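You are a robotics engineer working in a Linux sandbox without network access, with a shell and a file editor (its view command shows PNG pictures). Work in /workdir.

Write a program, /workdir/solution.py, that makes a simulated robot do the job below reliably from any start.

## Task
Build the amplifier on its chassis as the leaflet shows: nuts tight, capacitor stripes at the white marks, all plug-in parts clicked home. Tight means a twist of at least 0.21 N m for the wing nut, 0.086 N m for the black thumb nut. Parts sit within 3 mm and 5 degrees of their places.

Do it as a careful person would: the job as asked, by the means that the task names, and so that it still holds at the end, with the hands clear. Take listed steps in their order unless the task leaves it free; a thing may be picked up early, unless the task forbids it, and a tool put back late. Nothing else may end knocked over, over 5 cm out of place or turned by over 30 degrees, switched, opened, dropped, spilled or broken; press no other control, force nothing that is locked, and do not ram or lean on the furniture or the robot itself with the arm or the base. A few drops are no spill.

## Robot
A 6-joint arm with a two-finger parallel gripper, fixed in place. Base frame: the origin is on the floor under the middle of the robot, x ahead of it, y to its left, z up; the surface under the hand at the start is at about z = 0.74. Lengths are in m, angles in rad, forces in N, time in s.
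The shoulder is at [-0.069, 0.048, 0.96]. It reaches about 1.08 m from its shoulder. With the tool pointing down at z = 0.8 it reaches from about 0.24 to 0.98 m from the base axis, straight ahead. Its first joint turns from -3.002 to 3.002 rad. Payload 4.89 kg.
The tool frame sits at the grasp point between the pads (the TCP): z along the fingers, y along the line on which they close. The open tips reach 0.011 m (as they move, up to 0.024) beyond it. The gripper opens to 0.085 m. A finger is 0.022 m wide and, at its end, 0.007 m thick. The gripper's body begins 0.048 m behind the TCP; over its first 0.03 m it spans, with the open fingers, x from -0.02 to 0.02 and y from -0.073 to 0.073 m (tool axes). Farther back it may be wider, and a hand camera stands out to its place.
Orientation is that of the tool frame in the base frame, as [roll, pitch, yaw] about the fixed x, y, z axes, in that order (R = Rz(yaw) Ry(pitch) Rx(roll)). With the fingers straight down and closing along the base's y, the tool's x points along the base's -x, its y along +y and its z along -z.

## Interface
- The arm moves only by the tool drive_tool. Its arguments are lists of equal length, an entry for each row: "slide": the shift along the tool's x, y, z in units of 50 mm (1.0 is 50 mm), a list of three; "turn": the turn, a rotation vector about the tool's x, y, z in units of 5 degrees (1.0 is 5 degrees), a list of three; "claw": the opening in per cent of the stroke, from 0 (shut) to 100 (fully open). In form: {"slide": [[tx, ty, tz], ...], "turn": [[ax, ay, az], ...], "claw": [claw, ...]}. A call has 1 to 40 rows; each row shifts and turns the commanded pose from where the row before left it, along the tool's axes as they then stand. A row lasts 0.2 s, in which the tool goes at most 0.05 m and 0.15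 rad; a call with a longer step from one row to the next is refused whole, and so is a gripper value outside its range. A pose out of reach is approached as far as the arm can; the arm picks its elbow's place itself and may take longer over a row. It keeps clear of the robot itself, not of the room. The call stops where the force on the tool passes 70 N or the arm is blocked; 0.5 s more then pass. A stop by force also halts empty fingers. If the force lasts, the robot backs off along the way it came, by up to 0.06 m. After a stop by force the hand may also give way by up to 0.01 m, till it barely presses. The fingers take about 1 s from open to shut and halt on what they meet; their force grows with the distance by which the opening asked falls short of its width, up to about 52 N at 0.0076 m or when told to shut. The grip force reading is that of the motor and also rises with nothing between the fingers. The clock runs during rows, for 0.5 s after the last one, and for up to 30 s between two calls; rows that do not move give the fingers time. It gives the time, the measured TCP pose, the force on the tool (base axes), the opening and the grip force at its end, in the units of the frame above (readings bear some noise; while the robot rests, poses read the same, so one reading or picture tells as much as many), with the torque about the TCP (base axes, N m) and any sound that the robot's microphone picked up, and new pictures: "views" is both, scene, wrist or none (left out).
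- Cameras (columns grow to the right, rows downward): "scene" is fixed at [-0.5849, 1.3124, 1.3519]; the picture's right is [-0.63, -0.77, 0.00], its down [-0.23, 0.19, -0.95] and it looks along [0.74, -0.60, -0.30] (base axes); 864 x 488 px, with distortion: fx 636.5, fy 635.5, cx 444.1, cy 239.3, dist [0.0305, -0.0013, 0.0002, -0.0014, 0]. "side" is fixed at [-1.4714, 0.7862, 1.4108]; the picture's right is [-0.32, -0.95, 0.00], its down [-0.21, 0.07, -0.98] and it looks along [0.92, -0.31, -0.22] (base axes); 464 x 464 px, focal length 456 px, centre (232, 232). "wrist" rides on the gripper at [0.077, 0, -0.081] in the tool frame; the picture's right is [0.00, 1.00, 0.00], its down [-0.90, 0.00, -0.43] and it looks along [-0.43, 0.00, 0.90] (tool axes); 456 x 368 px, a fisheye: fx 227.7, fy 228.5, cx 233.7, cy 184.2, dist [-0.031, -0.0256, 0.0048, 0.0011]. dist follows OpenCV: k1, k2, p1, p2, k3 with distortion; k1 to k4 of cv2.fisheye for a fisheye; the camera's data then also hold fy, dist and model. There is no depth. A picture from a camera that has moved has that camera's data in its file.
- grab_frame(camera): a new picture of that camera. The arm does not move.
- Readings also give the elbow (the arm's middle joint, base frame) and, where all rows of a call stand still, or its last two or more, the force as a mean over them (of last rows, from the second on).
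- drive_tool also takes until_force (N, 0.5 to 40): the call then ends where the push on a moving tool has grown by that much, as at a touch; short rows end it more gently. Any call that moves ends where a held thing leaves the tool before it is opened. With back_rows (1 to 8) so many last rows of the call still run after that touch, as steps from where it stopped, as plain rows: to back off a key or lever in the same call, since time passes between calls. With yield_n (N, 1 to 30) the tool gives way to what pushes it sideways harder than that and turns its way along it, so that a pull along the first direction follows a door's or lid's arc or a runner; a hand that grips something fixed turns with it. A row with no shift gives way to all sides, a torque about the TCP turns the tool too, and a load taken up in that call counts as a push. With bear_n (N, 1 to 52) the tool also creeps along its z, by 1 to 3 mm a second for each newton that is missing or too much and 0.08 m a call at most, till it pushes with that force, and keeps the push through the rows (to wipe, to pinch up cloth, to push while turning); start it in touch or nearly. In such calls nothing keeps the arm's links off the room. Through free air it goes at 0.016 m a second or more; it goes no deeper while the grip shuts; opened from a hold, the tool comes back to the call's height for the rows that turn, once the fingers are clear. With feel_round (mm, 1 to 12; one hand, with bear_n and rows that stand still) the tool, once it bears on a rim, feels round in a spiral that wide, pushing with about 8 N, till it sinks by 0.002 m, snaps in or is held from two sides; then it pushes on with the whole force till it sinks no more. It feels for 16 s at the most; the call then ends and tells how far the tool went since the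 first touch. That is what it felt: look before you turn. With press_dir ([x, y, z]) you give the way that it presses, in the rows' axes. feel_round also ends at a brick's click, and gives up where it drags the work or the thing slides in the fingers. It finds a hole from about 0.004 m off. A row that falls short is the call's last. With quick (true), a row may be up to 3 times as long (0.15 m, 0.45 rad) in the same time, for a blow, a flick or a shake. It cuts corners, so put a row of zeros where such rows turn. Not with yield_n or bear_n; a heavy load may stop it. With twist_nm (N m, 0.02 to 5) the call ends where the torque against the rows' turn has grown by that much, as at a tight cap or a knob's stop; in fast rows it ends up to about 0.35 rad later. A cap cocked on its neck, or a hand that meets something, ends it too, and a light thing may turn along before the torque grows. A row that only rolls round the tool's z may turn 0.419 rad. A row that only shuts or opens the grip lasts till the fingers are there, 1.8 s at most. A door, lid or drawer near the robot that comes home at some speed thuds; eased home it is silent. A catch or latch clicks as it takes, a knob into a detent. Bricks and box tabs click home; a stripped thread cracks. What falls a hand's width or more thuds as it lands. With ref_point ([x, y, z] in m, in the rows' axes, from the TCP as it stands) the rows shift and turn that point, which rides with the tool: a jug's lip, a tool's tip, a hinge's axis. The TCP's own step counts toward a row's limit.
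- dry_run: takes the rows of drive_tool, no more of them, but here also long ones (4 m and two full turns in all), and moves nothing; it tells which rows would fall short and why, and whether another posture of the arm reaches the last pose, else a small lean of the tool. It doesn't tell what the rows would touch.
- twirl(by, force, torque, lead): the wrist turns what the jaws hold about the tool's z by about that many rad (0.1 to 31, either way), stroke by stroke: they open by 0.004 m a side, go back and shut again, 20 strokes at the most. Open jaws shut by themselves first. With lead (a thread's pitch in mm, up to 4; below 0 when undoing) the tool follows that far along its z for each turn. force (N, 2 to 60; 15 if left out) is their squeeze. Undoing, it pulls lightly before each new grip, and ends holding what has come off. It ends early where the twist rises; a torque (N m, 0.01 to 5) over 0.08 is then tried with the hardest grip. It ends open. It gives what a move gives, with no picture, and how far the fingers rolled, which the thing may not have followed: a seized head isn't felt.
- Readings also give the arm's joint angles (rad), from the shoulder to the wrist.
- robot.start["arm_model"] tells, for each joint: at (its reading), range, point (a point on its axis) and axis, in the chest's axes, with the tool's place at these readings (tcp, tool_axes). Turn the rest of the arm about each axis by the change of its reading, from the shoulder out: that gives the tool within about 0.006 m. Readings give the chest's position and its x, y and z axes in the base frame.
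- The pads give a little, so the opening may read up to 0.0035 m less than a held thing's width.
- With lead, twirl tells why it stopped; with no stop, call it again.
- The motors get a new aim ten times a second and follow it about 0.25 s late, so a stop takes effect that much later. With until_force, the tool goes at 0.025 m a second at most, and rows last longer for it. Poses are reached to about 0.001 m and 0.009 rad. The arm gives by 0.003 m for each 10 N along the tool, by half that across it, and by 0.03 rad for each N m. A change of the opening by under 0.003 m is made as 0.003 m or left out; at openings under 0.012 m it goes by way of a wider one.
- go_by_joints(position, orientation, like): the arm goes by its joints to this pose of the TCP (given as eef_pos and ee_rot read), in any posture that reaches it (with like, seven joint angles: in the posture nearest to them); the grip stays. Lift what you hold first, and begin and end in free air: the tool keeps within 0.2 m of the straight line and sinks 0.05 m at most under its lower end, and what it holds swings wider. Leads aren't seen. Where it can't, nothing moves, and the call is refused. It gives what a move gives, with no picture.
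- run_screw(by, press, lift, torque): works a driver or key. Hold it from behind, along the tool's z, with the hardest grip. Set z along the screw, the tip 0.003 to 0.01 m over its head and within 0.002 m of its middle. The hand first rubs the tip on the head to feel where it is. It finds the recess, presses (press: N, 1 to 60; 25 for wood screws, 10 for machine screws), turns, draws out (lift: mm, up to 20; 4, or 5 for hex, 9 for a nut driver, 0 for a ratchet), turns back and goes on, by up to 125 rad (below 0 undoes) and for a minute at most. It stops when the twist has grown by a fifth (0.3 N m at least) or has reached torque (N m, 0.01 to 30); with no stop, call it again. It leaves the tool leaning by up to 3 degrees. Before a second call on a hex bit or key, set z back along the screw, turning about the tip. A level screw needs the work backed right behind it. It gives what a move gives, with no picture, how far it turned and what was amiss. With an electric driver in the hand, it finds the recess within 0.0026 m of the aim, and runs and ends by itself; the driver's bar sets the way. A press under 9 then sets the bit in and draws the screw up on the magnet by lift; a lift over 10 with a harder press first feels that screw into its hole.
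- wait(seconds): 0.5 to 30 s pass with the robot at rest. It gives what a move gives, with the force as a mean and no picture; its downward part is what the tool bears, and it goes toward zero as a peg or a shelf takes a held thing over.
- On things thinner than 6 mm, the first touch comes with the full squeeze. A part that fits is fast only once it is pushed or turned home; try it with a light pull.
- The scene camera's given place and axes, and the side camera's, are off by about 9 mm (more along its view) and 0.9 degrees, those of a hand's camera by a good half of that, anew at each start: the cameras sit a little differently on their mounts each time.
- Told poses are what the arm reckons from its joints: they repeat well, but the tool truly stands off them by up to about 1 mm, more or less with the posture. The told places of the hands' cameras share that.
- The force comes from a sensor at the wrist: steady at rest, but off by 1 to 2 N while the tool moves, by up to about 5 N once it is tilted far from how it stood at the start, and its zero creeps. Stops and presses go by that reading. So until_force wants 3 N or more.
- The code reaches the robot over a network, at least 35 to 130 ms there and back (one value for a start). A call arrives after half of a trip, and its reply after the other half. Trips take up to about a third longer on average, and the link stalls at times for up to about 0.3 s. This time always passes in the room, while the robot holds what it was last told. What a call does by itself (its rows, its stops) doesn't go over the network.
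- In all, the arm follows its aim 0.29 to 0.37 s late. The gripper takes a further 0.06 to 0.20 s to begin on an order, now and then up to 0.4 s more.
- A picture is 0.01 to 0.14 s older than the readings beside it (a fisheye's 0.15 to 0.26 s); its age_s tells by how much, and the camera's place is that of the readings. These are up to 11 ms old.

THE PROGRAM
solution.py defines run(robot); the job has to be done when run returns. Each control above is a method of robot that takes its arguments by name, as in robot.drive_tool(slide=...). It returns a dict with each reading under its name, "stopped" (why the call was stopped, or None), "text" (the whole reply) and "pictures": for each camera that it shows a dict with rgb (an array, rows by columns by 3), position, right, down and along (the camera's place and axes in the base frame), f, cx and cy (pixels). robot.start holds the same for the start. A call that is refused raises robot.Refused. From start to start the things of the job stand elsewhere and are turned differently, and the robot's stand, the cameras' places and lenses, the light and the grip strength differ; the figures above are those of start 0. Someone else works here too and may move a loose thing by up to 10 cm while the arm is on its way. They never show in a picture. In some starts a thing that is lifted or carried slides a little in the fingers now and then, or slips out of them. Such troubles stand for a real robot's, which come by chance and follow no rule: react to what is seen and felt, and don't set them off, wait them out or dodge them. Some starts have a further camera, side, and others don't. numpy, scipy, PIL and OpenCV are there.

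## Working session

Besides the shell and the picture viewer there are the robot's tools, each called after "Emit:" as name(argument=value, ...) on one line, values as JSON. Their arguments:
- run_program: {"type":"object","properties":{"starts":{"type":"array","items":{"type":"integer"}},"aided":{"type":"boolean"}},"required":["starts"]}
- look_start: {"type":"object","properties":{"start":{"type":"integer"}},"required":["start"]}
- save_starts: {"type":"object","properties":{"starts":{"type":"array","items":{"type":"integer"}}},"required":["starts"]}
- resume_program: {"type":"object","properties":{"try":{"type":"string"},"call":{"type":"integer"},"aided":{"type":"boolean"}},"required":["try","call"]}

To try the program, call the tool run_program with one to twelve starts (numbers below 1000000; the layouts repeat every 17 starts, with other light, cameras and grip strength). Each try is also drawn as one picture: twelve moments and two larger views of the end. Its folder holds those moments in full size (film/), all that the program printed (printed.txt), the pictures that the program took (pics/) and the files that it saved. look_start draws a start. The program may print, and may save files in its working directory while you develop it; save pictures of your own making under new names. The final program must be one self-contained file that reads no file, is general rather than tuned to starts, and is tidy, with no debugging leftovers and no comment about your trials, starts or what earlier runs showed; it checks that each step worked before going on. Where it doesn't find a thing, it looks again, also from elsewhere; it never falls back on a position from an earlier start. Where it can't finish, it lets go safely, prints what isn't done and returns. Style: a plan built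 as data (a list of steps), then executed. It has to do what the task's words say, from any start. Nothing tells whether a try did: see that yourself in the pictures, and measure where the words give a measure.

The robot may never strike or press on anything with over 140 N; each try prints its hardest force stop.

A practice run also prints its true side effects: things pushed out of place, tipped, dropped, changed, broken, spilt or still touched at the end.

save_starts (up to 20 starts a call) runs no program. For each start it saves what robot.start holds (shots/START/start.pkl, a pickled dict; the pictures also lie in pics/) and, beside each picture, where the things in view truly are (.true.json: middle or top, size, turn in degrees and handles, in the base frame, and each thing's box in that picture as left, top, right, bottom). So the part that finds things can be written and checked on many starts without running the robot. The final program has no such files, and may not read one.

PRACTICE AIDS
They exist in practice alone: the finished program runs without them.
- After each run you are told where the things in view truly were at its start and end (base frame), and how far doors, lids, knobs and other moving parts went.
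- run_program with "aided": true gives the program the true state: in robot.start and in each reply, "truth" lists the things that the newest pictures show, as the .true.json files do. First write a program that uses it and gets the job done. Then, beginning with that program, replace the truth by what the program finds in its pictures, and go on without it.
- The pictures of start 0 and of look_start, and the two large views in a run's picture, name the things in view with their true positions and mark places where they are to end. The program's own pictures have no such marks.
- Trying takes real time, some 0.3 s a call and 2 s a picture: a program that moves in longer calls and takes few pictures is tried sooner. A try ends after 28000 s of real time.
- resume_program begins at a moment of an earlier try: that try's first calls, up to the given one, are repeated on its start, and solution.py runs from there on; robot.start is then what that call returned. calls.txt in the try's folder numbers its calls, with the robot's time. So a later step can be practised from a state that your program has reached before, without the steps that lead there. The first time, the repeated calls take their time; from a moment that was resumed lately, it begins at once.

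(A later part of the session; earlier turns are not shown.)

View /workdir/pics/a.png

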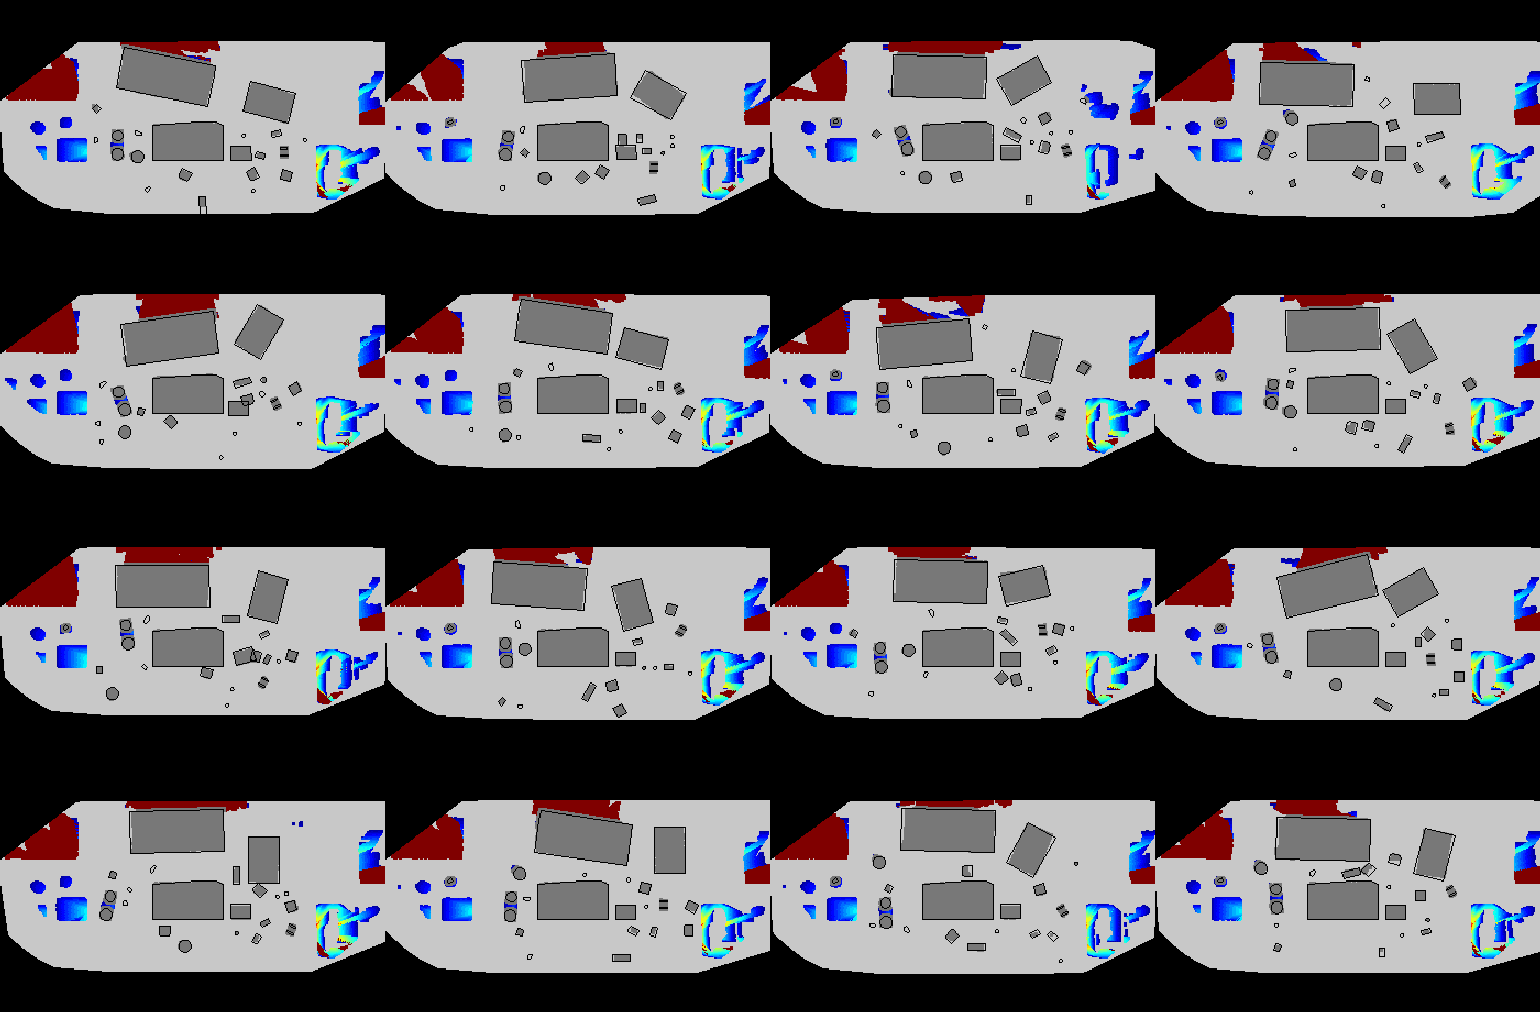

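```bash
cd /workdir; ls -la . src dev; wc -l src/*.py dev/*.py; cat src/p00_head.py src/p05_hand.py src/p10_solid.py
```

```text
.:
total 44
drwxr-xr-x  9 agent agent 4096 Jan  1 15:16 .
drwxr-xr-x 22 root  root  4096 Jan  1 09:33 ..
drwxr-xr-x  2 agent agent 4096 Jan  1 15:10 data
drwxr-xr-x  3 agent agent 4096 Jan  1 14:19 dev
drwxr-xr-x  2 agent agent 4096 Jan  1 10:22 pics
drwxr-xr-x 49 agent agent 4096 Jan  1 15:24 runs
drwxr-xr-x 19 agent agent 4096 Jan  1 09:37 shots
-rw-r--r--  1 agent agent  473 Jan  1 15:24 solution.py
drwxr-xr-x  2 agent agent 4096 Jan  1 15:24 src
drwxr-xr-x  3 agent agent 4096 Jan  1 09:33 start0

dev:
total 2320
drwxr-xr-x 3 agent agent    4096 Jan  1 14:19 .
drwxr-xr-x 9 agent agent    4096 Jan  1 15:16 ..
drwxr-xr-x 2 agent agent    4096 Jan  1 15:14 __pycache__
-rw-r--r-- 1 agent agent    1157 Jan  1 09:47 ba.py
-rw-r--r-- 1 agent agent    1767 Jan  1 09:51 board0.pkl
-rw-r--r-- 1 agent agent     855 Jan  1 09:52 ch0.pkl
-rw-r--r-- 1 agent agent    1599 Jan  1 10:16 exp.py
-rw-r--r-- 1 agent agent    6556 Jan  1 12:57 exp2.py
-rw-r--r-- 1 agent agent    1749 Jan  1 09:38 geo.py
-rw-r--r-- 1 agent agent     662 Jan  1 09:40 leaf.py
-rw-r--r-- 1 agent agent    6518 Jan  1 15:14 lib.py
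-rw-r--r-- 1 agent agent    1950 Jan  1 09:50 m_board.py
-rw-r--r-- 1 agent agent    1263 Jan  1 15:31 m_cap.py
-rw-r--r-- 1 agent agent    1046 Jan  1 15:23 m_card.py
-rw-r--r-- 1 agent agent    1444 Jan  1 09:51 m_ch.py
-rw-r--r-- 1 agent agent    1374 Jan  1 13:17 m_clip.py
-rw-r--r-- 1 agent agent    2057 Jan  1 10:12 m_fix.py
-rw-r--r-- 1 agent agent    1118 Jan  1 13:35 m_nut.py
-rw-r--r-- 1 agent agent    3877 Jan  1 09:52 m_parts.py
-rw-r--r-- 1 agent agent    1691 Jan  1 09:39 mot.py
-rw-r--r-- 1 agent agent     334 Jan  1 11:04 ov.py
-rw-r--r-- 1 agent agent    1836 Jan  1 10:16 paints.py
-rw-r--r-- 1 agent agent     637 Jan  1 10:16 paints2.py
-rw-r--r-- 1 agent agent     185 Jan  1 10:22 par.sh
-rw-r--r-- 1 agent agent   50557 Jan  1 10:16 poses.pkl
-rw-r--r-- 1 agent agent 2179898 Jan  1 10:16 samples.pkl
-rw-r--r-- 1 agent agent     878 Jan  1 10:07 survey.py
-rw-r--r-- 1 agent agent     620 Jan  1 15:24 t.py
-rw-r--r-- 1 agent agent    2295 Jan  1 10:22 t_find.py
-rw-r--r-- 1 agent agent    1663 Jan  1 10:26 t_plan.py
-rw-r--r-- 1 agent agent     890 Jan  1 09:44 v1.py
-rw-r--r-- 1 agent agent     240 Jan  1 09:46 v2.py
-rw-r--r-- 1 agent agent     356 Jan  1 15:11 v3.py
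-rw-r--r-- 1 agent agent     786 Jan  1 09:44 view.py

src:
total 88
drwxr-xr-x 2 agent agent  4096 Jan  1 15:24 .
drwxr-xr-x 9 agent agent  4096 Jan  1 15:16 ..
-rw-r--r-- 1 agent agent  1743 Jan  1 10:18 p00_head.py
-rw-r--r-- 1 agent agent  2220 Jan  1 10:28 p05_hand.py
-rw-r--r-- 1 agent agent  8234 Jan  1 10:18 p10_solid.py
-rw-r--r-- 1 agent agent 13942 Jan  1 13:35 p20_fit.py
-rw-r--r-- 1 agent agent  7767 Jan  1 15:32 p30_models.py
-rw-r--r-- 1 agent agent  7035 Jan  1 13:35 p40_arm.py
-rw-r--r-- 1 agent agent 12502 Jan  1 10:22 p50_find.py
-rw-r--r-- 1 agent agent 11279 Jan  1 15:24 p60_world.py
    76 src/p00_head.py
    49 src/p05_hand.py
   173 src/p10_solid.py
   282 src/p20_fit.py
   142 src/p30_models.py
   142 src/p40_arm.py
   232 src/p50_find.py
   224 src/p60_world.py
    22 dev/ba.py
    28 dev/exp.py
    77 dev/exp2.py
    33 dev/geo.py
    13 dev/leaf.py
    87 dev/lib.py
    29 dev/m_board.py
    18 dev/m_cap.py
    16 dev/m_card.py
    23 dev/m_ch.py
    20 dev/m_clip.py
    31 dev/m_fix.py
    13 dev/m_nut.py
    49 dev/m_parts.py
    34 dev/mot.py
     5 dev/ov.py
    33 dev/paints.py
    11 dev/paints2.py
    15 dev/survey.py
     9 dev/t.py
    30 dev/t_find.py
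    22 dev/t_plan.py
    14 dev/v1.py
     4 dev/v2.py
     7 dev/v3.py
    15 dev/view.py
  1978 total
"""Builds the stereo amplifier on its chassis, in the order of its leaflet.

Every part has a small solid model. The models are fitted to the hand camera's pictures to find
the parts, and they serve to plan grips and ways that are free. The job is the list PLAN.
"""
import itertools
import math
from dataclasses import dataclass, field

import cv2
import numpy as np
from scipy.spatial.transform import Rotation

MM = 0.001
DEG = math.pi / 180
X, Y, Z = np.eye(3)
BENCH_HEIGHT = 0.74
HIGH = 1.06


# ---------------------------------------------------------------- poses (4 x 4 matrices)

def shift(x=0.0, y=0.0, z=0.0):
    pose = np.eye(4)
    pose[:3, 3] = x, y, z
    return pose


def turn(vector):
    pose = np.eye(4)
    pose[:3, :3] = Rotation.from_rotvec(vector).as_matrix()
    return pose


def nudge(six):
    """The pose for a shift (three numbers) and a rotation vector (three more)."""
    return shift(*six[:3]) @ turn(six[3:])


def as_six(pose):
    return np.r_[pose[:3, 3], Rotation.from_matrix(pose[:3, :3]).as_rotvec()]


def inverse(pose):
    back = np.eye(4)
    back[:3, :3] = pose[:3, :3].T
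    back[:3, 3] = -pose[:3, 3] @ pose[:3, :3]
    return back


def carry(pose, points):
    return np.asarray(points) @ pose[:3, :3].T + pose[:3, 3]


def place_of(pose):
    return pose[:3, 3]


def turned_about(pose, point, vector):
    return shift(*point) @ turn(vector) @ shift(*-np.asarray(point)) @ pose


def heading(vector):
    return math.atan2(vector[1], vector[0])


def length(vector):
    return float(np.linalg.norm(vector))


def unit(vectors):
    return vectors / np.maximum(np.linalg.norm(vectors, axis=-1, keepdims=True), 1e-12)


def wrapped(angle):
    return (angle + math.pi) % math.tau - math.pi
# ---------------------------------------------------------------- the gripper's shape

STROKE = 0.085
FINGER_LINK = 0.05715
CAMERA_IN_TOOL = shift(0.0774, 0.0, -0.0814) @ turn(-25.5 * DEG * Y) @ turn(90 * DEG * Z)


def link_angle(gap):
    return math.asin(gap / 2 / FINGER_LINK - 0.096)


def tip_depth(gap):
    """How far the finger tips reach beyond the TCP at this opening."""
    return 0.011 + FINGER_LINK * (math.cos(link_angle(gap)) - math.cos(link_angle(STROKE)))


def finger_solids(gap):
    tip, half = tip_depth(gap) / MM, gap / 2 / MM
    return [Solid('hand', size, span, (0, side * (half + size[1] / 2)))
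            for side in (-1, 1)
            for size, span in (((22, 7.5), (tip - 38, tip)), ((16, 13), (tip - 38, tip - 14)),
                               ((28, 32), (tip - 80, tip - 40)))]


def finger_points(gap):
    """Points on both fingers' skin, and the room that each of them wants."""
    tip, half = tip_depth(gap) / MM, gap / 2 / MM
    points = []
    for back, wide, thick, room, count in (
            (0, 11, 7.5, 0.4, 7), (2, 11, 7.5, 0.4, 3), (4, 11, 7.5, 0.4, 3), (6, 11, 8, 0.4, 3),
            (9, 11, 9, 0.6, 5), (14, 11, 13, 0.8, 5), (22, 11, 13, 1, 3), (30, 11, 14, 1, 3),
            (40, 14, 31, 1, 5), (52, 19, 33, 3, 3), (68, 19, 36, 3, 3)):
        points += [(x * wide, side * (half + y * thick), tip - back, room)
                   for x in np.linspace(-1, 1, count) for side in (-1, 1)
                   for y in ((0, 0.33, 0.67, 1) if back in (0, 40) else (0, 1))]
    return np.array(points) * MM


# Balls (x, y, z, radius) that hold the gripper's body and the camera, with room to spare.
HAND_BALLS = np.array([(0, y, -68, 25) for y in (-45, -22, 0, 22, 45)]
                      + [(0, 0, z, 44) for z in (-105, -135, -165, -195)]
                      + [(84, 0, -92, 25), (58, 0, -106, 20), (-30, 0, -95, 26)]) * MM


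def finger_balls(gap):
    """Balls that hold the fingers on their way through the air."""
    tip, half = tip_depth(gap) / MM, gap / 2 / MM
    return np.array([(0, side * (half + out), tip - back, radius) for side in (-1, 1) for back, out, radius
                     in ((4, 4, 16), (22, 7, 18), (48, 16, 27), (72, 18, 29))]) * MM
# ---------------------------------------------------------------- solid models

# Colour under neutral light, and how far highlights may stray from it.
PAINTS = {
    'bench': ((182, 156, 118), 8), 'hand': ((40, 37, 33), 15), 'wood': ((140, 108, 72), 7),
    'chassis': ((96, 105, 111), 14), 'brass': ((110, 92, 42), 20), 'steel': ((148, 146, 140), 42),
    'black': ((48, 45, 41), 13), 'white': ((196, 190, 176), 22), 'grey': ((118, 114, 108), 20),
    'green': ((45, 96, 57), 11), 'blue': ((55, 82, 136), 26), 'navy': ((54, 51, 53), 17),
    'red': ((122, 48, 41), 19), 'yellow': ((192, 156, 55), 22), 'orange': ((165, 88, 40), 18),
    'fins': ((126, 124, 118), 36), 'gold': ((160, 130, 55), 12), 'paper': ((205, 200, 192), 15),
}
PAINT_NAMES = list(PAINTS)
COLOURS = np.array([colour for colour, _ in PAINTS.values()], float)
GLOSS = np.array([gloss for _, gloss in PAINTS.values()], float)
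BENCH, HAND, WOOD, BLACK = (PAINT_NAMES.index(name) for name in ('bench', 'hand', 'wood', 'black'))


class Circle:
    def __init__(self, radius):
        self.radius = radius
        self.corners = radius * np.array([[math.cos(a), math.sin(a)]
                                          for a in np.arange(12) * math.tau / 12])

    def crossing(self, start, ways):
        """Where rays enter and leave, with the normal and the number of the side at the entry."""
        a, b = np.maximum((ways ** 2).sum(1), 1e-12), ways @ start
        square = b * b - a * (start @ start - self.radius ** 2)
        root = np.sqrt(np.maximum(square, 0))
        enter = np.where(square > 0, (-b - root) / a, 1e3)
        leave = np.where(square > 0, (-b + root) / a, -1e3)
        normal = (start + ways * enter[:, None]) / self.radius
        return enter, leave, normal, np.zeros(len(ways), int)

    def rim(self, spacing):
        count = max(8, int(math.tau * self.radius / spacing))
        angles = (np.arange(count) + 0.5) * math.tau / count
        out = np.c_[np.cos(angles), np.sin(angles)]
        return self.radius * out, out @ [[0, 1], [-1, 0]]

    def uprights(self, eye):
        spread = math.acos(min(1.0, self.radius / max(length(eye), 1e-9)))
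        angles = heading(eye) + np.array([-spread, spread])
        return self.radius * np.c_[np.cos(angles), np.sin(angles)]

    def distance(self, points):
        return np.hypot(points[:, 0], points[:, 1]) - self.radius


class Polygon:
    """Convex, with its corners counter-clockwise."""

    def __init__(self, corners):
        self.corners = np.array(corners, float)
        self.sides = np.roll(self.corners, -1, 0) - self.corners
        self.normals = unit(self.sides) @ [[0, -1], [1, 0]]
        self.offsets = (self.normals * self.corners).sum(1)

    def crossing(self, start, ways):
        slope = ways @ self.normals.T
        t = (self.offsets - self.normals @ start) / np.where(np.abs(slope) < 1e-9, 1e-9, slope)
        entries = np.where(slope <= -1e-9, t, -1e3)
        side = entries.argmax(1)
        return entries.max(1), np.where(slope > -1e-9, t, 1e3).min(1), self.normals[side], side

    def rim(self, spacing):
        points, ways = [], []
        for corner, side in zip(self.corners, self.sides):
            count = max(1, int(length(side) / spacing))
            points.append(corner + np.outer((np.arange(count) + 0.5) / count, side))
            ways.append(np.tile(unit(side), (count, 1)))
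        return np.vstack(points), np.vstack(ways)

    def uprights(self, eye):
        return self.corners

    def distance(self, points):
        return (points @ self.normals.T - self.offsets).max(1)


def outline(size):
    """From millimetres: a diameter, a rectangle's two sides, or a list of corners."""
    if np.ndim(size) == 0:
        return Circle(size * MM / 2)
    if np.ndim(size) == 1:
        return Polygon(np.array([[-1, -1], [1, -1], [1, 1], [-1, 1]]) * size * MM / 2)
    return Polygon(np.array(size) * MM)


class Solid:
    """An outline drawn out along one axis from span[0] to span[1] (mm), perhaps with a bore."""

    def __init__(self, paint, size, span, at=(0, 0), bore=None, axis=2, sharp=True):
        self.paint = PAINT_NAMES.index(paint)
        self.outline = outline(size)
        self.bore = None if bore is None else outline(bore)
        self.low, self.high = span[0] * MM, span[1] * MM
        self.axes = np.roll(np.eye(3), 2 - axis, 0)
        self.origin = np.array([at[0], at[1], 0]) * MM
        self.sharp = sharp
        self.corners = self.outward(self.drawn_out(self.outline.corners, (self.low, self.high)))
        self.middle = (self.corners.min(0) + self.corners.max(0)) / 2
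        self.radius = np.linalg.norm(self.corners - self.middle, axis=1).max() * 1.04

    @staticmethod
    def drawn_out(points, heights):
        return np.vstack([np.c_[points, np.full(len(points), h)] for h in heights])

    def inward(self, points):
        return points @ self.axes.T - self.origin

    def outward(self, points):
        return (points + self.origin) @ self.axes

    def cast(self, eye, ways):
        """For each ray: the depth of its hit (inf for none), the normal and the face's number."""
        start, ways = self.inward(eye), ways @ self.axes.T
        rise = np.where(np.abs(ways[:, 2]) < 1e-9, 1e-9, ways[:, 2])
        ends = np.array([(self.low - start[2]) / rise, (self.high - start[2]) / rise])
        enter, leave, normal, side = self.outline.crossing(start[:2], ways[:, :2])
        on_end = ends.min(0) > enter
        depth, leave = np.maximum(enter, ends.min(0)), np.minimum(leave, ends.max(0))
        normal = np.where(on_end[:, None], np.outer(-np.sign(rise), Z), np.c_[normal, 0 * rise])
        face = np.where(on_end, 0, 2 + side)
        if self.bore is not None:
            first, last, _, _ = self.bore.crossing(start[:2], ways[:, :2])
            inside = (first <= depth) & (depth < last)
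            depth, face = np.where(inside, last, depth), np.where(inside, 1, face)
            normal[inside] = 0
        return np.where((depth < leave) & (depth > 0), depth, np.inf), normal @ self.axes, face

    def edges(self, eye, spacing):
        """Points on the edges that may show from the eye, and the edges' directions."""
        points, ways = [], []
        for shape in filter(None, (self.outline, self.bore)):
            rim, along = shape.rim(spacing)
            points.append(self.drawn_out(rim, (self.low, self.high)))
            ways.append(self.drawn_out(along, (0, 0)))
        count = int((self.high - self.low) / spacing)
        if count:
            heights = self.low + (np.arange(count) + 0.5) / count * (self.high - self.low)
            points.append(self.drawn_out(self.outline.uprights(self.inward(eye)[:2]), heights))
            ways.append(np.tile(Z, (len(points[-1]), 1)))
        return self.outward(np.vstack(points)), np.vstack(ways) @ self.axes

    def distance(self, points):
        local = self.inward(points)
        across = self.outline.distance(local[:, :2])
        if self.bore is not None:
            across = np.maximum(across, -self.bore.distance(local[:, :2]))
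        along = np.maximum(self.low - local[:, 2], local[:, 2] - self.high)
        return (np.hypot(np.maximum(across, 0), np.maximum(along, 0))
                + np.minimum(np.maximum(across, along), 0))


def trace(scene, eye, ways):
    """Casts rays into a list of (solids, pose): depth, paint, face number and normal of each."""
    depth = np.full(len(ways), np.inf)
    paint, face = np.full(len(ways), BENCH), np.zeros(len(ways), int)
    normal = np.tile(Z, (len(ways), 1))
    number = 0
    for solids, pose in scene:
        start, local = carry(inverse(pose), eye), ways @ pose[:3, :3]
        for solid in solids:
            number += 16
            towards = solid.middle - start
            near = np.flatnonzero((local @ towards) ** 2 > towards @ towards - solid.radius ** 2)
            if len(near):
                t, out, side = solid.cast(start, local[near])
                first = t < depth[near] - 1e-6
                hit = near[first]
                depth[hit], paint[hit], face[hit] = t[first], solid.paint, number + side[first]
                normal[hit] = out[first] @ pose[:3, :3].T
    return depth, paint, face, normal
```

```bash
cd /workdir; cat src/p20_fit.py src/p30_models.py
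```

```text
# ---------------------------------------------------------------- pictures

class Lens:
    """What all pictures of the hand camera share: its told place on the tool, and its error."""

    def __init__(self):
        self.told_in_tool, self.readings = CAMERA_IN_TOOL, 0
        self.error = np.eye(4)
        self.blur = 0.8

    def note(self, tool, told):
        """Averages the told place over the readings, which are noisy."""
        self.readings += 1
        offset = as_six(inverse(tool @ self.told_in_tool) @ told)
        self.told_in_tool = self.told_in_tool @ nudge(offset / self.readings)


class View:
    """A picture of the hand camera."""

    def __init__(self, picture, lens, gap):
        self.lens, self.gap = lens, gap
        self.raw = np.asarray(picture['rgb'])
        self.focal = np.array([picture['f'], picture.get('fy', picture['f'])])
        self.centre = np.array([picture['cx'], picture['cy']])
        self.bend = np.r_[np.asarray(picture['dist'])[3::-1], 1.0]
        axes = np.array([picture[name] for name in ('right', 'down', 'along')], float).T
        self.told = shift(*picture['position'])
        self.told[:3, :3] = Rotation.from_matrix(axes).as_matrix()
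        self.tint = self.bench_colour() / COLOURS[BENCH]
        self.images, self.paints = {}, None

    def bench_colour(self):
        """How the lit wood of the bench comes out in this picture."""
        colours = cv2.blur(self.raw, (3, 3))[:260:3, ::3].reshape(-1, 3) + 1.0
        red, green, blue = colours.T
        wood = colours[(red > 60) & (np.abs(green / red - 0.85) < 0.13)
                       & (np.abs(blue / green - 0.76) < 0.16)]
        if len(wood) < 100:
            return COLOURS[BENCH]
        return np.median(wood[wood[:, 0] > 0.9 * np.median(wood[:, 0])], axis=0)

    @property
    def pose(self):
        return self.told @ self.lens.error

    @property
    def tool(self):
        return self.told @ inverse(self.lens.told_in_tool)

    @property
    def eye(self):
        return place_of(self.pose)

    def image(self, scale=1):
        """The picture in neutral light, smoothed for reading it at every scale-th pixel."""
        if scale not in self.images:
            sigma = math.hypot(0.45, 0.8 * math.sqrt(scale ** 2 - 1))
            self.images[scale] = cv2.GaussianBlur(np.float32(self.raw / self.tint), (0, 0), sigma)
        return self.images[scale]

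    def project(self, local):
        radius = np.hypot(local[..., 0], local[..., 1])
        angle = np.arctan2(radius, local[..., 2])
        bent = angle * np.polyval(self.bend, np.minimum(angle, 1.4) ** 2) / np.maximum(radius, 1e-9)
        return self.centre + self.focal * local[..., :2] * bent[..., None]

    def pixels(self, points):
        return self.project(carry(inverse(self.pose), points))

    def rays(self, pixels):
        flat = (pixels - self.centre) / self.focal
        bent = angle = np.maximum(np.linalg.norm(flat, axis=-1, keepdims=True), 1e-9)
        for _ in range(6):
            angle = bent / np.polyval(self.bend, np.minimum(angle, 1.4) ** 2)
        return np.concatenate([flat / bent * np.sin(angle), np.cos(angle)], -1) @ self.pose[:3, :3].T

    def on_level(self, pixels, height):
        ways = self.rays(np.asarray(pixels, float))
        return self.eye + ways * (height - self.eye[2]) / np.minimum(ways[..., 2:], -1e-3)

    def shows(self, pixels, margin=5):
        """Which pixels lie in the lens's circle and clear of the gripper's body."""
        rows, columns = self.raw.shape[:2]
        u, v = pixels[..., 0], pixels[..., 1]
        aside = np.abs(u - self.centre[0])
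        return ((np.minimum(u, v) > margin) & (u < columns - margin) & (v < rows - 45 - margin)
                & (np.linalg.norm(pixels - self.centre, axis=-1) < 0.96 * self.focal[0] - margin)
                & ((v < 268 - margin) | (aside < 1050 * self.gap - 5)))

    def sample(self, pixels, scale=1):
        grid = pixels.astype(np.float32)
        return cv2.remap(self.image(scale), grid[..., 0], grid[..., 1], cv2.INTER_CUBIC,
                         borderMode=cv2.BORDER_REPLICATE)


# ---------------------------------------------------------------- fitting models to pictures

TAPS = np.arange(-3.0, 3.1)
FINE_TAPS = np.arange(-4.75, 4.8, 0.5)
GRAIN = 3.0


def shaded(paint, normal):
    return COLOURS[paint] * (0.68 + 0.32 * np.maximum(normal[..., 2:], 0))


class Edges:
    """How well a view bears out a model's edges, for each shift across each of them.

    The colours across an edge are taken as a Gaussian process around the model's colours, which
    lets every face vary in shade and gloss. The evidence is its odds against an arbitrary picture.
    """

    def __init__(self, view, solids, pose, around=(), scale=1, reach=3, spacing=3.5, spread=1):
        self.view = view
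        eye = view.eye
        step = spacing * scale * length(place_of(pose) - eye) / view.focal[0]
        found = [s.edges(carry(inverse(pose), eye), step) for s in solids if s.sharp]
        points, ways = np.vstack([f[0] for f in found]), np.vstack([f[1] for f in found])
        self.step, self.all_points = step, points
        world = carry(pose, points)
        pixels = view.pixels(world)
        along = view.pixels(carry(pose, points + ways * MM)) - pixels
        across = unit(along) @ [[0, 1], [-1, 0]]
        scene = [(solids, pose), (finger_solids(view.gap), view.tool), *around]
        far = np.linalg.norm(world - eye, axis=1)
        keep = np.flatnonzero(view.shows(pixels) & (np.linalg.norm(along, axis=1) * far > 0.07))
        keep = keep[trace(scene, eye, unit(world[keep] - eye))[0] > far[keep] - 0.3 * MM]
        taps = pixels[keep, None] + across[keep, None] * FINE_TAPS[:, None] * scale
        _, paint, face, normal = trace(scene, eye, view.rays(taps.reshape(-1, 2)))
        paint, face = paint.reshape(-1, len(FINE_TAPS)), face.reshape(-1, len(FINE_TAPS))
        colour = shaded(paint, normal.reshape(*paint.shape, 3))
        half = len(FINE_TAPS) // 2
        good = (face[:, half - 1] != face[:, half]) & ~(paint[:, 3:-3] == HAND).any(1)
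        self.kept = keep = keep[good]
        self.points, self.pixels, self.across = points[keep], pixels[keep], across[keep]
        self.shifts = np.arange(-reach, reach + 0.1, 0.5) * scale
        self.scale = scale
        self.evidence = np.zeros((0, len(self.shifts)))
        if len(keep):
            self.evidence = self.weigh(colour[good], paint[good], face[good], reach, spread)

    def weigh(self, colour, paint, face, reach, spread):
        blur = np.exp(-0.5 * ((TAPS[:, None] - FINE_TAPS) / (self.view.lens.blur * spread)) ** 2)
        blur /= blur.sum(1, keepdims=True)
        apart = np.abs(FINE_TAPS[:, None] - FINE_TAPS)
        alike = (face[:, :, None] == face[:, None, :]) * np.exp(-0.5 * (apart / 12) ** 2)
        size = 3 * len(TAPS)
        cover = np.eye(size) * GRAIN ** 2 + np.kron(blur @ alike @ blur.T, np.eye(3) * 7 ** 2)
        for change in (0.3 * colour, np.repeat(GLOSS[paint][..., None], 3, -1)):
            effect = np.einsum('tf,nfc->ntcf', blur, change).reshape(len(colour), size, -1)
            cover += effect @ alike @ effect.transpose(0, 2, 1)
        anything = np.eye(size) * GRAIN ** 2 + np.kron(blur @ np.exp(-apart / 25) @ blur.T,
                                                       55 ** 2 + np.eye(3) * 22 ** 2)
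        offsets = np.arange(TAPS[0] - reach, TAPS[-1] + reach + 0.1, 0.5) * self.scale
        line = self.view.sample(self.pixels[:, None] + self.across[:, None] * offsets[:, None],
                                self.scale)
        windows = np.arange(len(self.shifts))[:, None] + 2 * np.arange(len(TAPS))
        seen = line[:, windows].reshape(len(colour), len(self.shifts), size)

        def likelihood(error, covariance):
            misfit = ((error @ np.linalg.inv(covariance)) * error).sum(-1)
            return (-0.5 * (8 + size) * np.log1p(misfit / 8)
                    - 0.5 * np.linalg.slogdet(covariance)[1][..., None])

        expected = (blur @ colour).reshape(len(colour), 1, size)
        return (likelihood(seen - expected, cover)
                - likelihood(seen - np.tile(0.7 * COLOURS[BENCH], len(TAPS)), anything))

    def support(self, shifts):
        """The bounded evidence of every edge point at these shifts (points along the last axis)."""
        index = np.rint((shifts - self.shifts[0]) / (0.5 * self.scale)).astype(int)
        index = np.clip(index, 0, len(self.shifts) - 1)
        return np.tanh(self.evidence / 8)[np.arange(len(self.evidence)), index]

    def score(self):
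        return float(self.support(np.zeros(len(self.evidence))).sum() / (len(self.evidence) + 3))

    def best_slide(self):
        """The shift of the whole model in the picture that fits best, and its score."""
        steps = self.shifts[::2]
        slides = np.array([s for s in itertools.product(steps, steps) if length(s) <= steps[-1]])
        scores = self.support(slides @ self.across.T).sum(1) / (len(self.evidence) + 3)
        return slides[scores.argmax()], float(scores.max())

    def matches(self, predicted, slack):
        """The likeliest shift of each edge point near the predicted one, and its weight."""
        rows = np.arange(len(self.evidence))
        pull = 0.5 * ((self.shifts - predicted[:, None]) / (slack * self.scale)) ** 2
        best = np.clip((self.evidence - pull).argmax(1), 1, len(self.shifts) - 2)
        before, peak, after = (self.evidence[rows, best + k] for k in (-1, 0, 1))
        bend = np.maximum(2 * peak - before - after, 1e-6)
        within = np.clip((after - before) / (2 * bend), -1, 1)
        weight = bend / (bend + 1.5) / (1 + np.exp(-np.clip(peak / 2, -20, 20)))
        return self.shifts[best] + within * 0.5 * self.scale, weight * (np.abs(within) < 1)

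    def predicted(self, camera_from_model):
        moved = self.view.project(carry(camera_from_model, self.points)) - self.pixels
        return (moved * self.across).sum(1)


def settle(edge_sets, poses_for, leeway, values=None):
    """The values for which poses_for(values), one pose of the model in each view's camera frame,
    fits the edges best. leeway is how far each value is expected to lie from zero."""
    leeway = np.asarray(leeway, float)
    values = np.zeros(len(leeway)) if values is None else values

    def predict(trial):
        return [e.predicted(pose) for e, pose in zip(edge_sets, poses_for(trial))]

    scale = np.concatenate([np.full(len(e.points), e.scale) for e in edge_sets])
    base = np.concatenate(predict(values))
    slopes = np.array([(np.concatenate(predict(values + 1e-5 * axis)) - base) / 1e-5
                       for axis in np.eye(len(values))]).T / scale[:, None]
    for slack in (2.0, 1.2, 0.8, 0.5, 0.4, 0.4):
        predicted = predict(values)
        found = [e.matches(p, slack) for e, p in zip(edge_sets, predicted)]
        error = (np.concatenate([f[0] for f in found]) - np.concatenate(predicted)) / scale
        weight = np.concatenate([f[1] for f in found]) / (1 + (error / slack) ** 2) / 0.6 ** 2
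        normal = slopes.T @ (slopes * weight[:, None]) + np.diag(leeway ** -2)
        values = values + np.linalg.solve(normal, slopes.T @ (weight * error) - values / leeway ** 2)
    return values


def moved(pose, values, pivot, axes=np.eye(3)):
    """The pose, shifted and turned about a point by six values along some axes."""
    return shift(*axes @ values[:3]) @ turned_about(pose, pivot, axes @ values[3:])


def middle_of(solids):
    corners = np.vstack([solid.corners for solid in solids])
    return (corners.min(0) + corners.max(0)) / 2


ON_LEVEL = (0.01, 0.01, 1e-6, 1e-6, 1e-6, 0.3)
COARSE_TO_FINE = ((2, 3), (1, 3), (1, 2))


def fit_pose(views, solids, pose, leeway=ON_LEVEL, around=(), stages=COARSE_TO_FINE, axes=np.eye(3)):
    """The pose near the given one that fits the views best, and its score from -1 to 1."""
    pivot, values = carry(pose, middle_of(solids)), np.zeros(6)

    def poses_for(trial):
        return [inverse(view.pose) @ moved(pose, trial, pivot, axes) for view in views]

    for scale, reach in stages:
        edges = [Edges(view, solids, moved(pose, values, pivot, axes), around, scale, reach)
                 for view in views]
        values = settle(edges, poses_for, leeway, values)
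    support = np.concatenate([e.support(e.predicted(p)) for e, p in zip(edges, poses_for(values))])
    return moved(pose, values, pivot, axes), float(support.sum() / (len(support) + 3))


def slid_into_place(view, solids, pose, around=(), scale=2, reach=5):
    """The pose after the level shift that fits the view best, and its score."""
    slide, score = Edges(view, solids, pose, around, scale, reach, spacing=2.5).best_slide()
    middle = carry(pose, middle_of(solids))
    return shift(*view.on_level(view.pixels(middle) + slide, middle[2]) - middle) @ pose, score


def fit_lens(lens, sightings):
    """Finds where the camera truly sits from (views, solids, pose) of things that stand still.

    Returns the things' poses.
    """
    poses = [pose for _, _, pose in sightings]
    leeway = [0.005] * 3 + [0.02] * 3 + [0.01, 0.01, 0.005, 0.003, 0.003, 0.1] * len(poses)
    pairs = [(k, view) for k, (views, _, _) in enumerate(sightings) for view in views]
    for scale, reach in ((2, 4), (1.5, 3), (1, 3), (1, 2)):
        def things(trial):
            return [moved(pose, trial[6 * k + 6:6 * k + 12], place_of(pose))
                    for k, pose in enumerate(poses)]

        def poses_for(trial):
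            placed, error = things(trial), lens.error @ nudge(trial[:6])
            return [inverse(view.told @ error) @ placed[k] for k, view in pairs]

        values = settle([Edges(view, sightings[k][1], poses[k], (), scale, reach, spacing=5)
                         for k, view in pairs], poses_for, leeway)
        poses, lens.error = things(values), lens.error @ nudge(values[:6])
    return poses
# ---------------------------------------------------------------- the kit (millimetres)

UPRIGHT, INVERTED = np.eye(4), turn(math.pi * X)
X_UP, X_DOWN = turn(-90 * DEG * Y), turn(90 * DEG * Y)
Y_UP, Y_DOWN = turn(90 * DEG * X), turn(-90 * DEG * X)
SPINS = 24


class Grip:
    """Two opposite faces of a part: the axis through them, their distance and their extent."""

    def __init__(self, axis, width, corner, opposite):
        self.axis, self.width = axis, width * MM
        steps = [np.linspace(a, b, 1 if a == b else 7) for a, b in zip(corner, opposite)]
        self.patch = np.array(list(itertools.product(*steps))) * MM


@dataclass(eq=False)
class Kind:
    """A part's frame has its origin under its middle and z along the way it is put on.

    colours: the paints to look out for; twins: how many turns about z leave it the same; two_ended: so does turning it over;
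    cylinder: it can be gripped from all round; stances: the ways it can rest on the bench.
    """
    name: str
    colours: str
    solids: list
    grips: list = ()
    stances: tuple = (UPRIGHT,)
    twins: int = 1
    two_ended: bool = False
    cylinder: bool = False

    def __post_init__(self):
        self.corners = np.vstack([solid.corners for solid in self.solids])
        self.middle = (self.corners.min(0) + self.corners.max(0)) / 2
        self.radius = np.linalg.norm(self.corners - self.middle, axis=1).max()

    def middle_at(self, pose):
        return carry(pose, self.middle)

    def lowest(self, pose):
        return carry(pose, self.corners)[:, 2].min()

    def highest(self, pose):
        return carry(pose, self.corners)[:, 2].max()

    def resting(self, orientation, place, level):
        """The pose with this orientation whose middle is over a place and that rests on a level."""
        pose = shift(*-self.middle_at(orientation)) @ orientation
        return shift(place[0], place[1], level - self.lowest(pose)) @ pose

    def same_as(self, pose):
        """All poses in which the part fills the same place."""
        ends = [pose] + [pose @ turned_about(UPRIGHT, self.middle, math.pi * X)] * self.two_ended
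        return [end @ turn(k * math.tau / self.twins * Z) for end in ends for k in range(self.twins)]


DARK, PALE = 'black navy', 'steel grey white fins paper chassis'
STUDS = [(x, y) for x in (-96, 96) for y in (-61, 61)]
BOARD_X, BOLT_X = 47, -118
WING_OUTLINE = np.array([(1.2, 5), (8.7, 5), (15.8, 11), (15.6, 16), (6, 16)])
STRIPE = [(5.8, -2.6), (11.7, -5.1), (13, 0), (11.7, 5.1), (5.8, 2.6)]
POTS = (-20, 5, 30)

CHASSIS = Kind('chassis', 'chassis', [
    Solid('chassis', (323, 163), (4, 8), sharp=False),
    Solid('chassis', (324, 3), (4, 39.5), (0, 80.5)),
    Solid('chassis', (324, 3), (4, 17.5), (0, -80.5)),
    *[Solid('chassis', (3, 158), (4, 17.5), (x, 0)) for x in (-160.5, 160.5)],
    *[Solid('brass', 9.4, (8, 20), (BOARD_X + x, y)) for x, y in STUDS],
    *[Solid('steel', 4, (20, 29), (BOARD_X + x, y)) for x, y in STUDS],
    Solid('steel', 4.2, (8, 53), (BOLT_X, 0)),
    *[Solid(paint, 9.8, (82, 94), (27.6, 50 + 24 * k), axis=1)
      for k, paint in enumerate(('red', 'black', 'red', 'black'))]])
PAD = Kind('rubber pad', DARK, [Solid('black', 56, (0, 4), bore=6.3)],
           [Grip(Y, 56, (0, 0, 0), (0, 0, 4))], twins=SPINS, two_ended=True, cylinder=True)
RING = Kind('ring transformer', 'orange red', [
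    Solid('orange', 57.5, (2.5, 27.5), bore=10, sharp=False), Solid('black', 22.8, (0, 30.3), bore=7.5)],
    [Grip(Y, 57.5, (0, 0, 8), (0, 0, 22))], twins=SPINS, two_ended=True, cylinder=True)
DISC = Kind('clamp disc', PALE, [Solid('steel', 48, (0, 4), bore=6.2)],
            [Grip(Y, 48, (0, 0, 0), (0, 0, 4))], twins=SPINS, two_ended=True, cylinder=True)
WING_NUT = Kind('wing nut', PALE, [
    Solid('steel', 12, (0, 9), bore=4), Solid('steel', WING_OUTLINE, (-1.75, 1.75), axis=1),
    Solid('steel', WING_OUTLINE[::-1] * (1, -1), (-1.75, 1.75), axis=1)],
    [Grip(X, 32, (0, 0, 6), (0, 0, 15.5))], (Y_UP, UPRIGHT, INVERTED), twins=2)
BOARD = Kind('main board', 'green', [
    Solid('green', (210, 140), (0, 2)),
    *[Solid('black', 32, (2, 10), (-15, y), bore=26) for y in (-40, 40)],
    *[Solid('white', (5, 10), (2, 10), (3, y)) for y in (-40, 40)],
    Solid('fins', (20, 12), (2, 26), (-15, 0)),
    Solid('black', (36, 20), (2, 8), (-66, 28), bore=(30, 14)),
    Solid('black', (38, 38), (2, 5), (-66, -30)),
    *[Solid('steel', size, (5, top), (-66 + end * x, fuse + y)) for end in (-1, 1) for fuse in (-41, -19)
      for size, top, x, y in (((6, 2.9), 12.3, 13, -5.2), ((6, 2.9), 12.3, 13, 5.2),
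                              ((6, 6.5), 9, 13, 0), ((2.2, 7.2), 11.9, 17.8, 0))],
    *[Solid('white', (10, 48), (2, 10), (x, 30), bore=(3, 41)) for x in (30, 68)],
    *[Solid('white', (15, 29), (2, 7), (x, -34), bore=(9, 23)) for x in (22, 74)]],
    [Grip(Y, 12, (-25, 0, 10), (-5, 0, 26)), Grip(X, 20, (-15, -6, 10), (-15, 6, 26))])
THUMB_NUT = Kind('thumb nut', DARK, [
    Solid('black', 8.8, (0, 8.4), bore=4.3), Solid('black', 15.2, (8.4, 18.6)),
    Solid('black', 13.2, (18.6, 20), bore=4.3)],
    [Grip(Y, 15.6, (0, 0, 8.5), (0, 0, 20))], (X_UP, UPRIGHT, INVERTED), twins=SPINS, cylinder=True)
FUSE = Kind('fuse', PALE, [
    Solid('white', 6.2, (6.5, 25.5)), Solid('steel', 6.35, (0, 6.5)), Solid('steel', 6.35, (25.5, 32))],
    [Grip(Z, 32, (-2, -2, 16), (2, 2, 16))], (X_UP,), twins=SPINS, two_ended=True, cylinder=True)
RELAY = Kind('relay', 'blue', [Solid('black', (29, 13), (0, 4)), Solid('blue', (29, 13), (4, 27))],
             [Grip(X, 29, (0, -6, 8), (0, 6, 27)), Grip(Y, 13, (-10, 0, 8), (10, 0, 27))],
             (Y_UP, UPRIGHT, X_UP, INVERTED), twins=2)
COVER = Kind('fuse cover', 'yellow gold', [Solid('yellow', (45, 45), (0, 19))],
             [Grip(Y, 45, (-10, 0, 4), (10, 0, 19))], twins=4)
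CAPACITOR = Kind('capacitor', f'{DARK} {PALE}', [
    Solid('navy', 24, (0, 39.2)), Solid('white', STRIPE, (1.6, 39.9))],
    [Grip(Y, 24.4, (0, 0, 10), (0, 0, 40))], (X_UP, UPRIGHT, INVERTED), cylinder=True)
CARD = Kind('amplifier card', f'red gold {PALE}', [
    Solid('gold', (2, 40.3), (0.1, 8.6)), Solid('red', (2, 50.1), (8.6, 43.6)),
    Solid('fins', (3, 38.2), (15.6, 43.5), (2.5, 0)), Solid('black', (2.6, 16), (20, 36), (-2.3, 0)),
    *[Solid('fins', (6.6, 1.4), (15.6, 43.5), (7.3, 4.6 * k), sharp=abs(k) == 4) for k in range(-4, 5)]],
    [Grip(Y, 38, (4, 0, 20), (10.5, 0, 40))], (X_UP, X_DOWN))
CONTROL = Kind('control board', 'blue', [
    Solid('blue', (80, 30), (9, 11)), Solid('yellow', (7, 22), (11, 21), (-35, 0)),
    *[Solid('black', (8, 22), (0, 9), (x, 0)) for x in (-26, 26)],
    *[Solid('steel', (13, 13), (11, 18.4), (x, 0)) for x in POTS],
    *[Solid('steel', 6, (18.4, 31), (x, 0)) for x in POTS]],
    [Grip(Y, 13, (-1, 0, 12.5), (11, 0, 18.4))])
GREY_KNOB, ORANGE_KNOB = (
    Kind(f'{paint} knob', colours, [Solid(paint, 15.6, (0, 16))], [Grip(Y, 16, (0, 0, 2), (0, 0, 12))],
         (UPRIGHT, X_UP), twins=SPINS, cylinder=True) 
    for paint, colours in (('grey', f'navy {PALE}'), ('orange', 'orange red')))

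DISC_REST = Kind('disc rest', 'wood', [
    Solid('wood', (60, 140), (0, 7)), *[Solid('wood', 20, (7, 20), (0, y)) for y in (-43, 43)]],
    twins=2)
FUSE_REST = Kind('fuse rest', 'wood', [
    Solid('wood', (40, 60), (0, 6)),
    *[Solid('wood', (6, 3), (6, 13.5), (x, y + side))
      for x in (-13, 13) for y in (-16, 16) for side in (-5.3, 5.3)]], twins=2)
CARD_RACK = Kind('card rack', 'wood', [
    Solid('wood', (90, 64), (0, 8)),
    *[Solid('wood', (9.6, 48.5), (8, 16), (x, 0), bore=(3, 42)) for x in (-27.5, 17.5)],
    *[Solid('wood', (6, 24), (8, 24), (x, 0)) for x in (-19.7, 25.3)]])
LEAFLET = Kind('leaflet', 'paper', [Solid('paper', [(0, 0), (190, 0), (146, 265)], (-212, 212), axis=0)])
```

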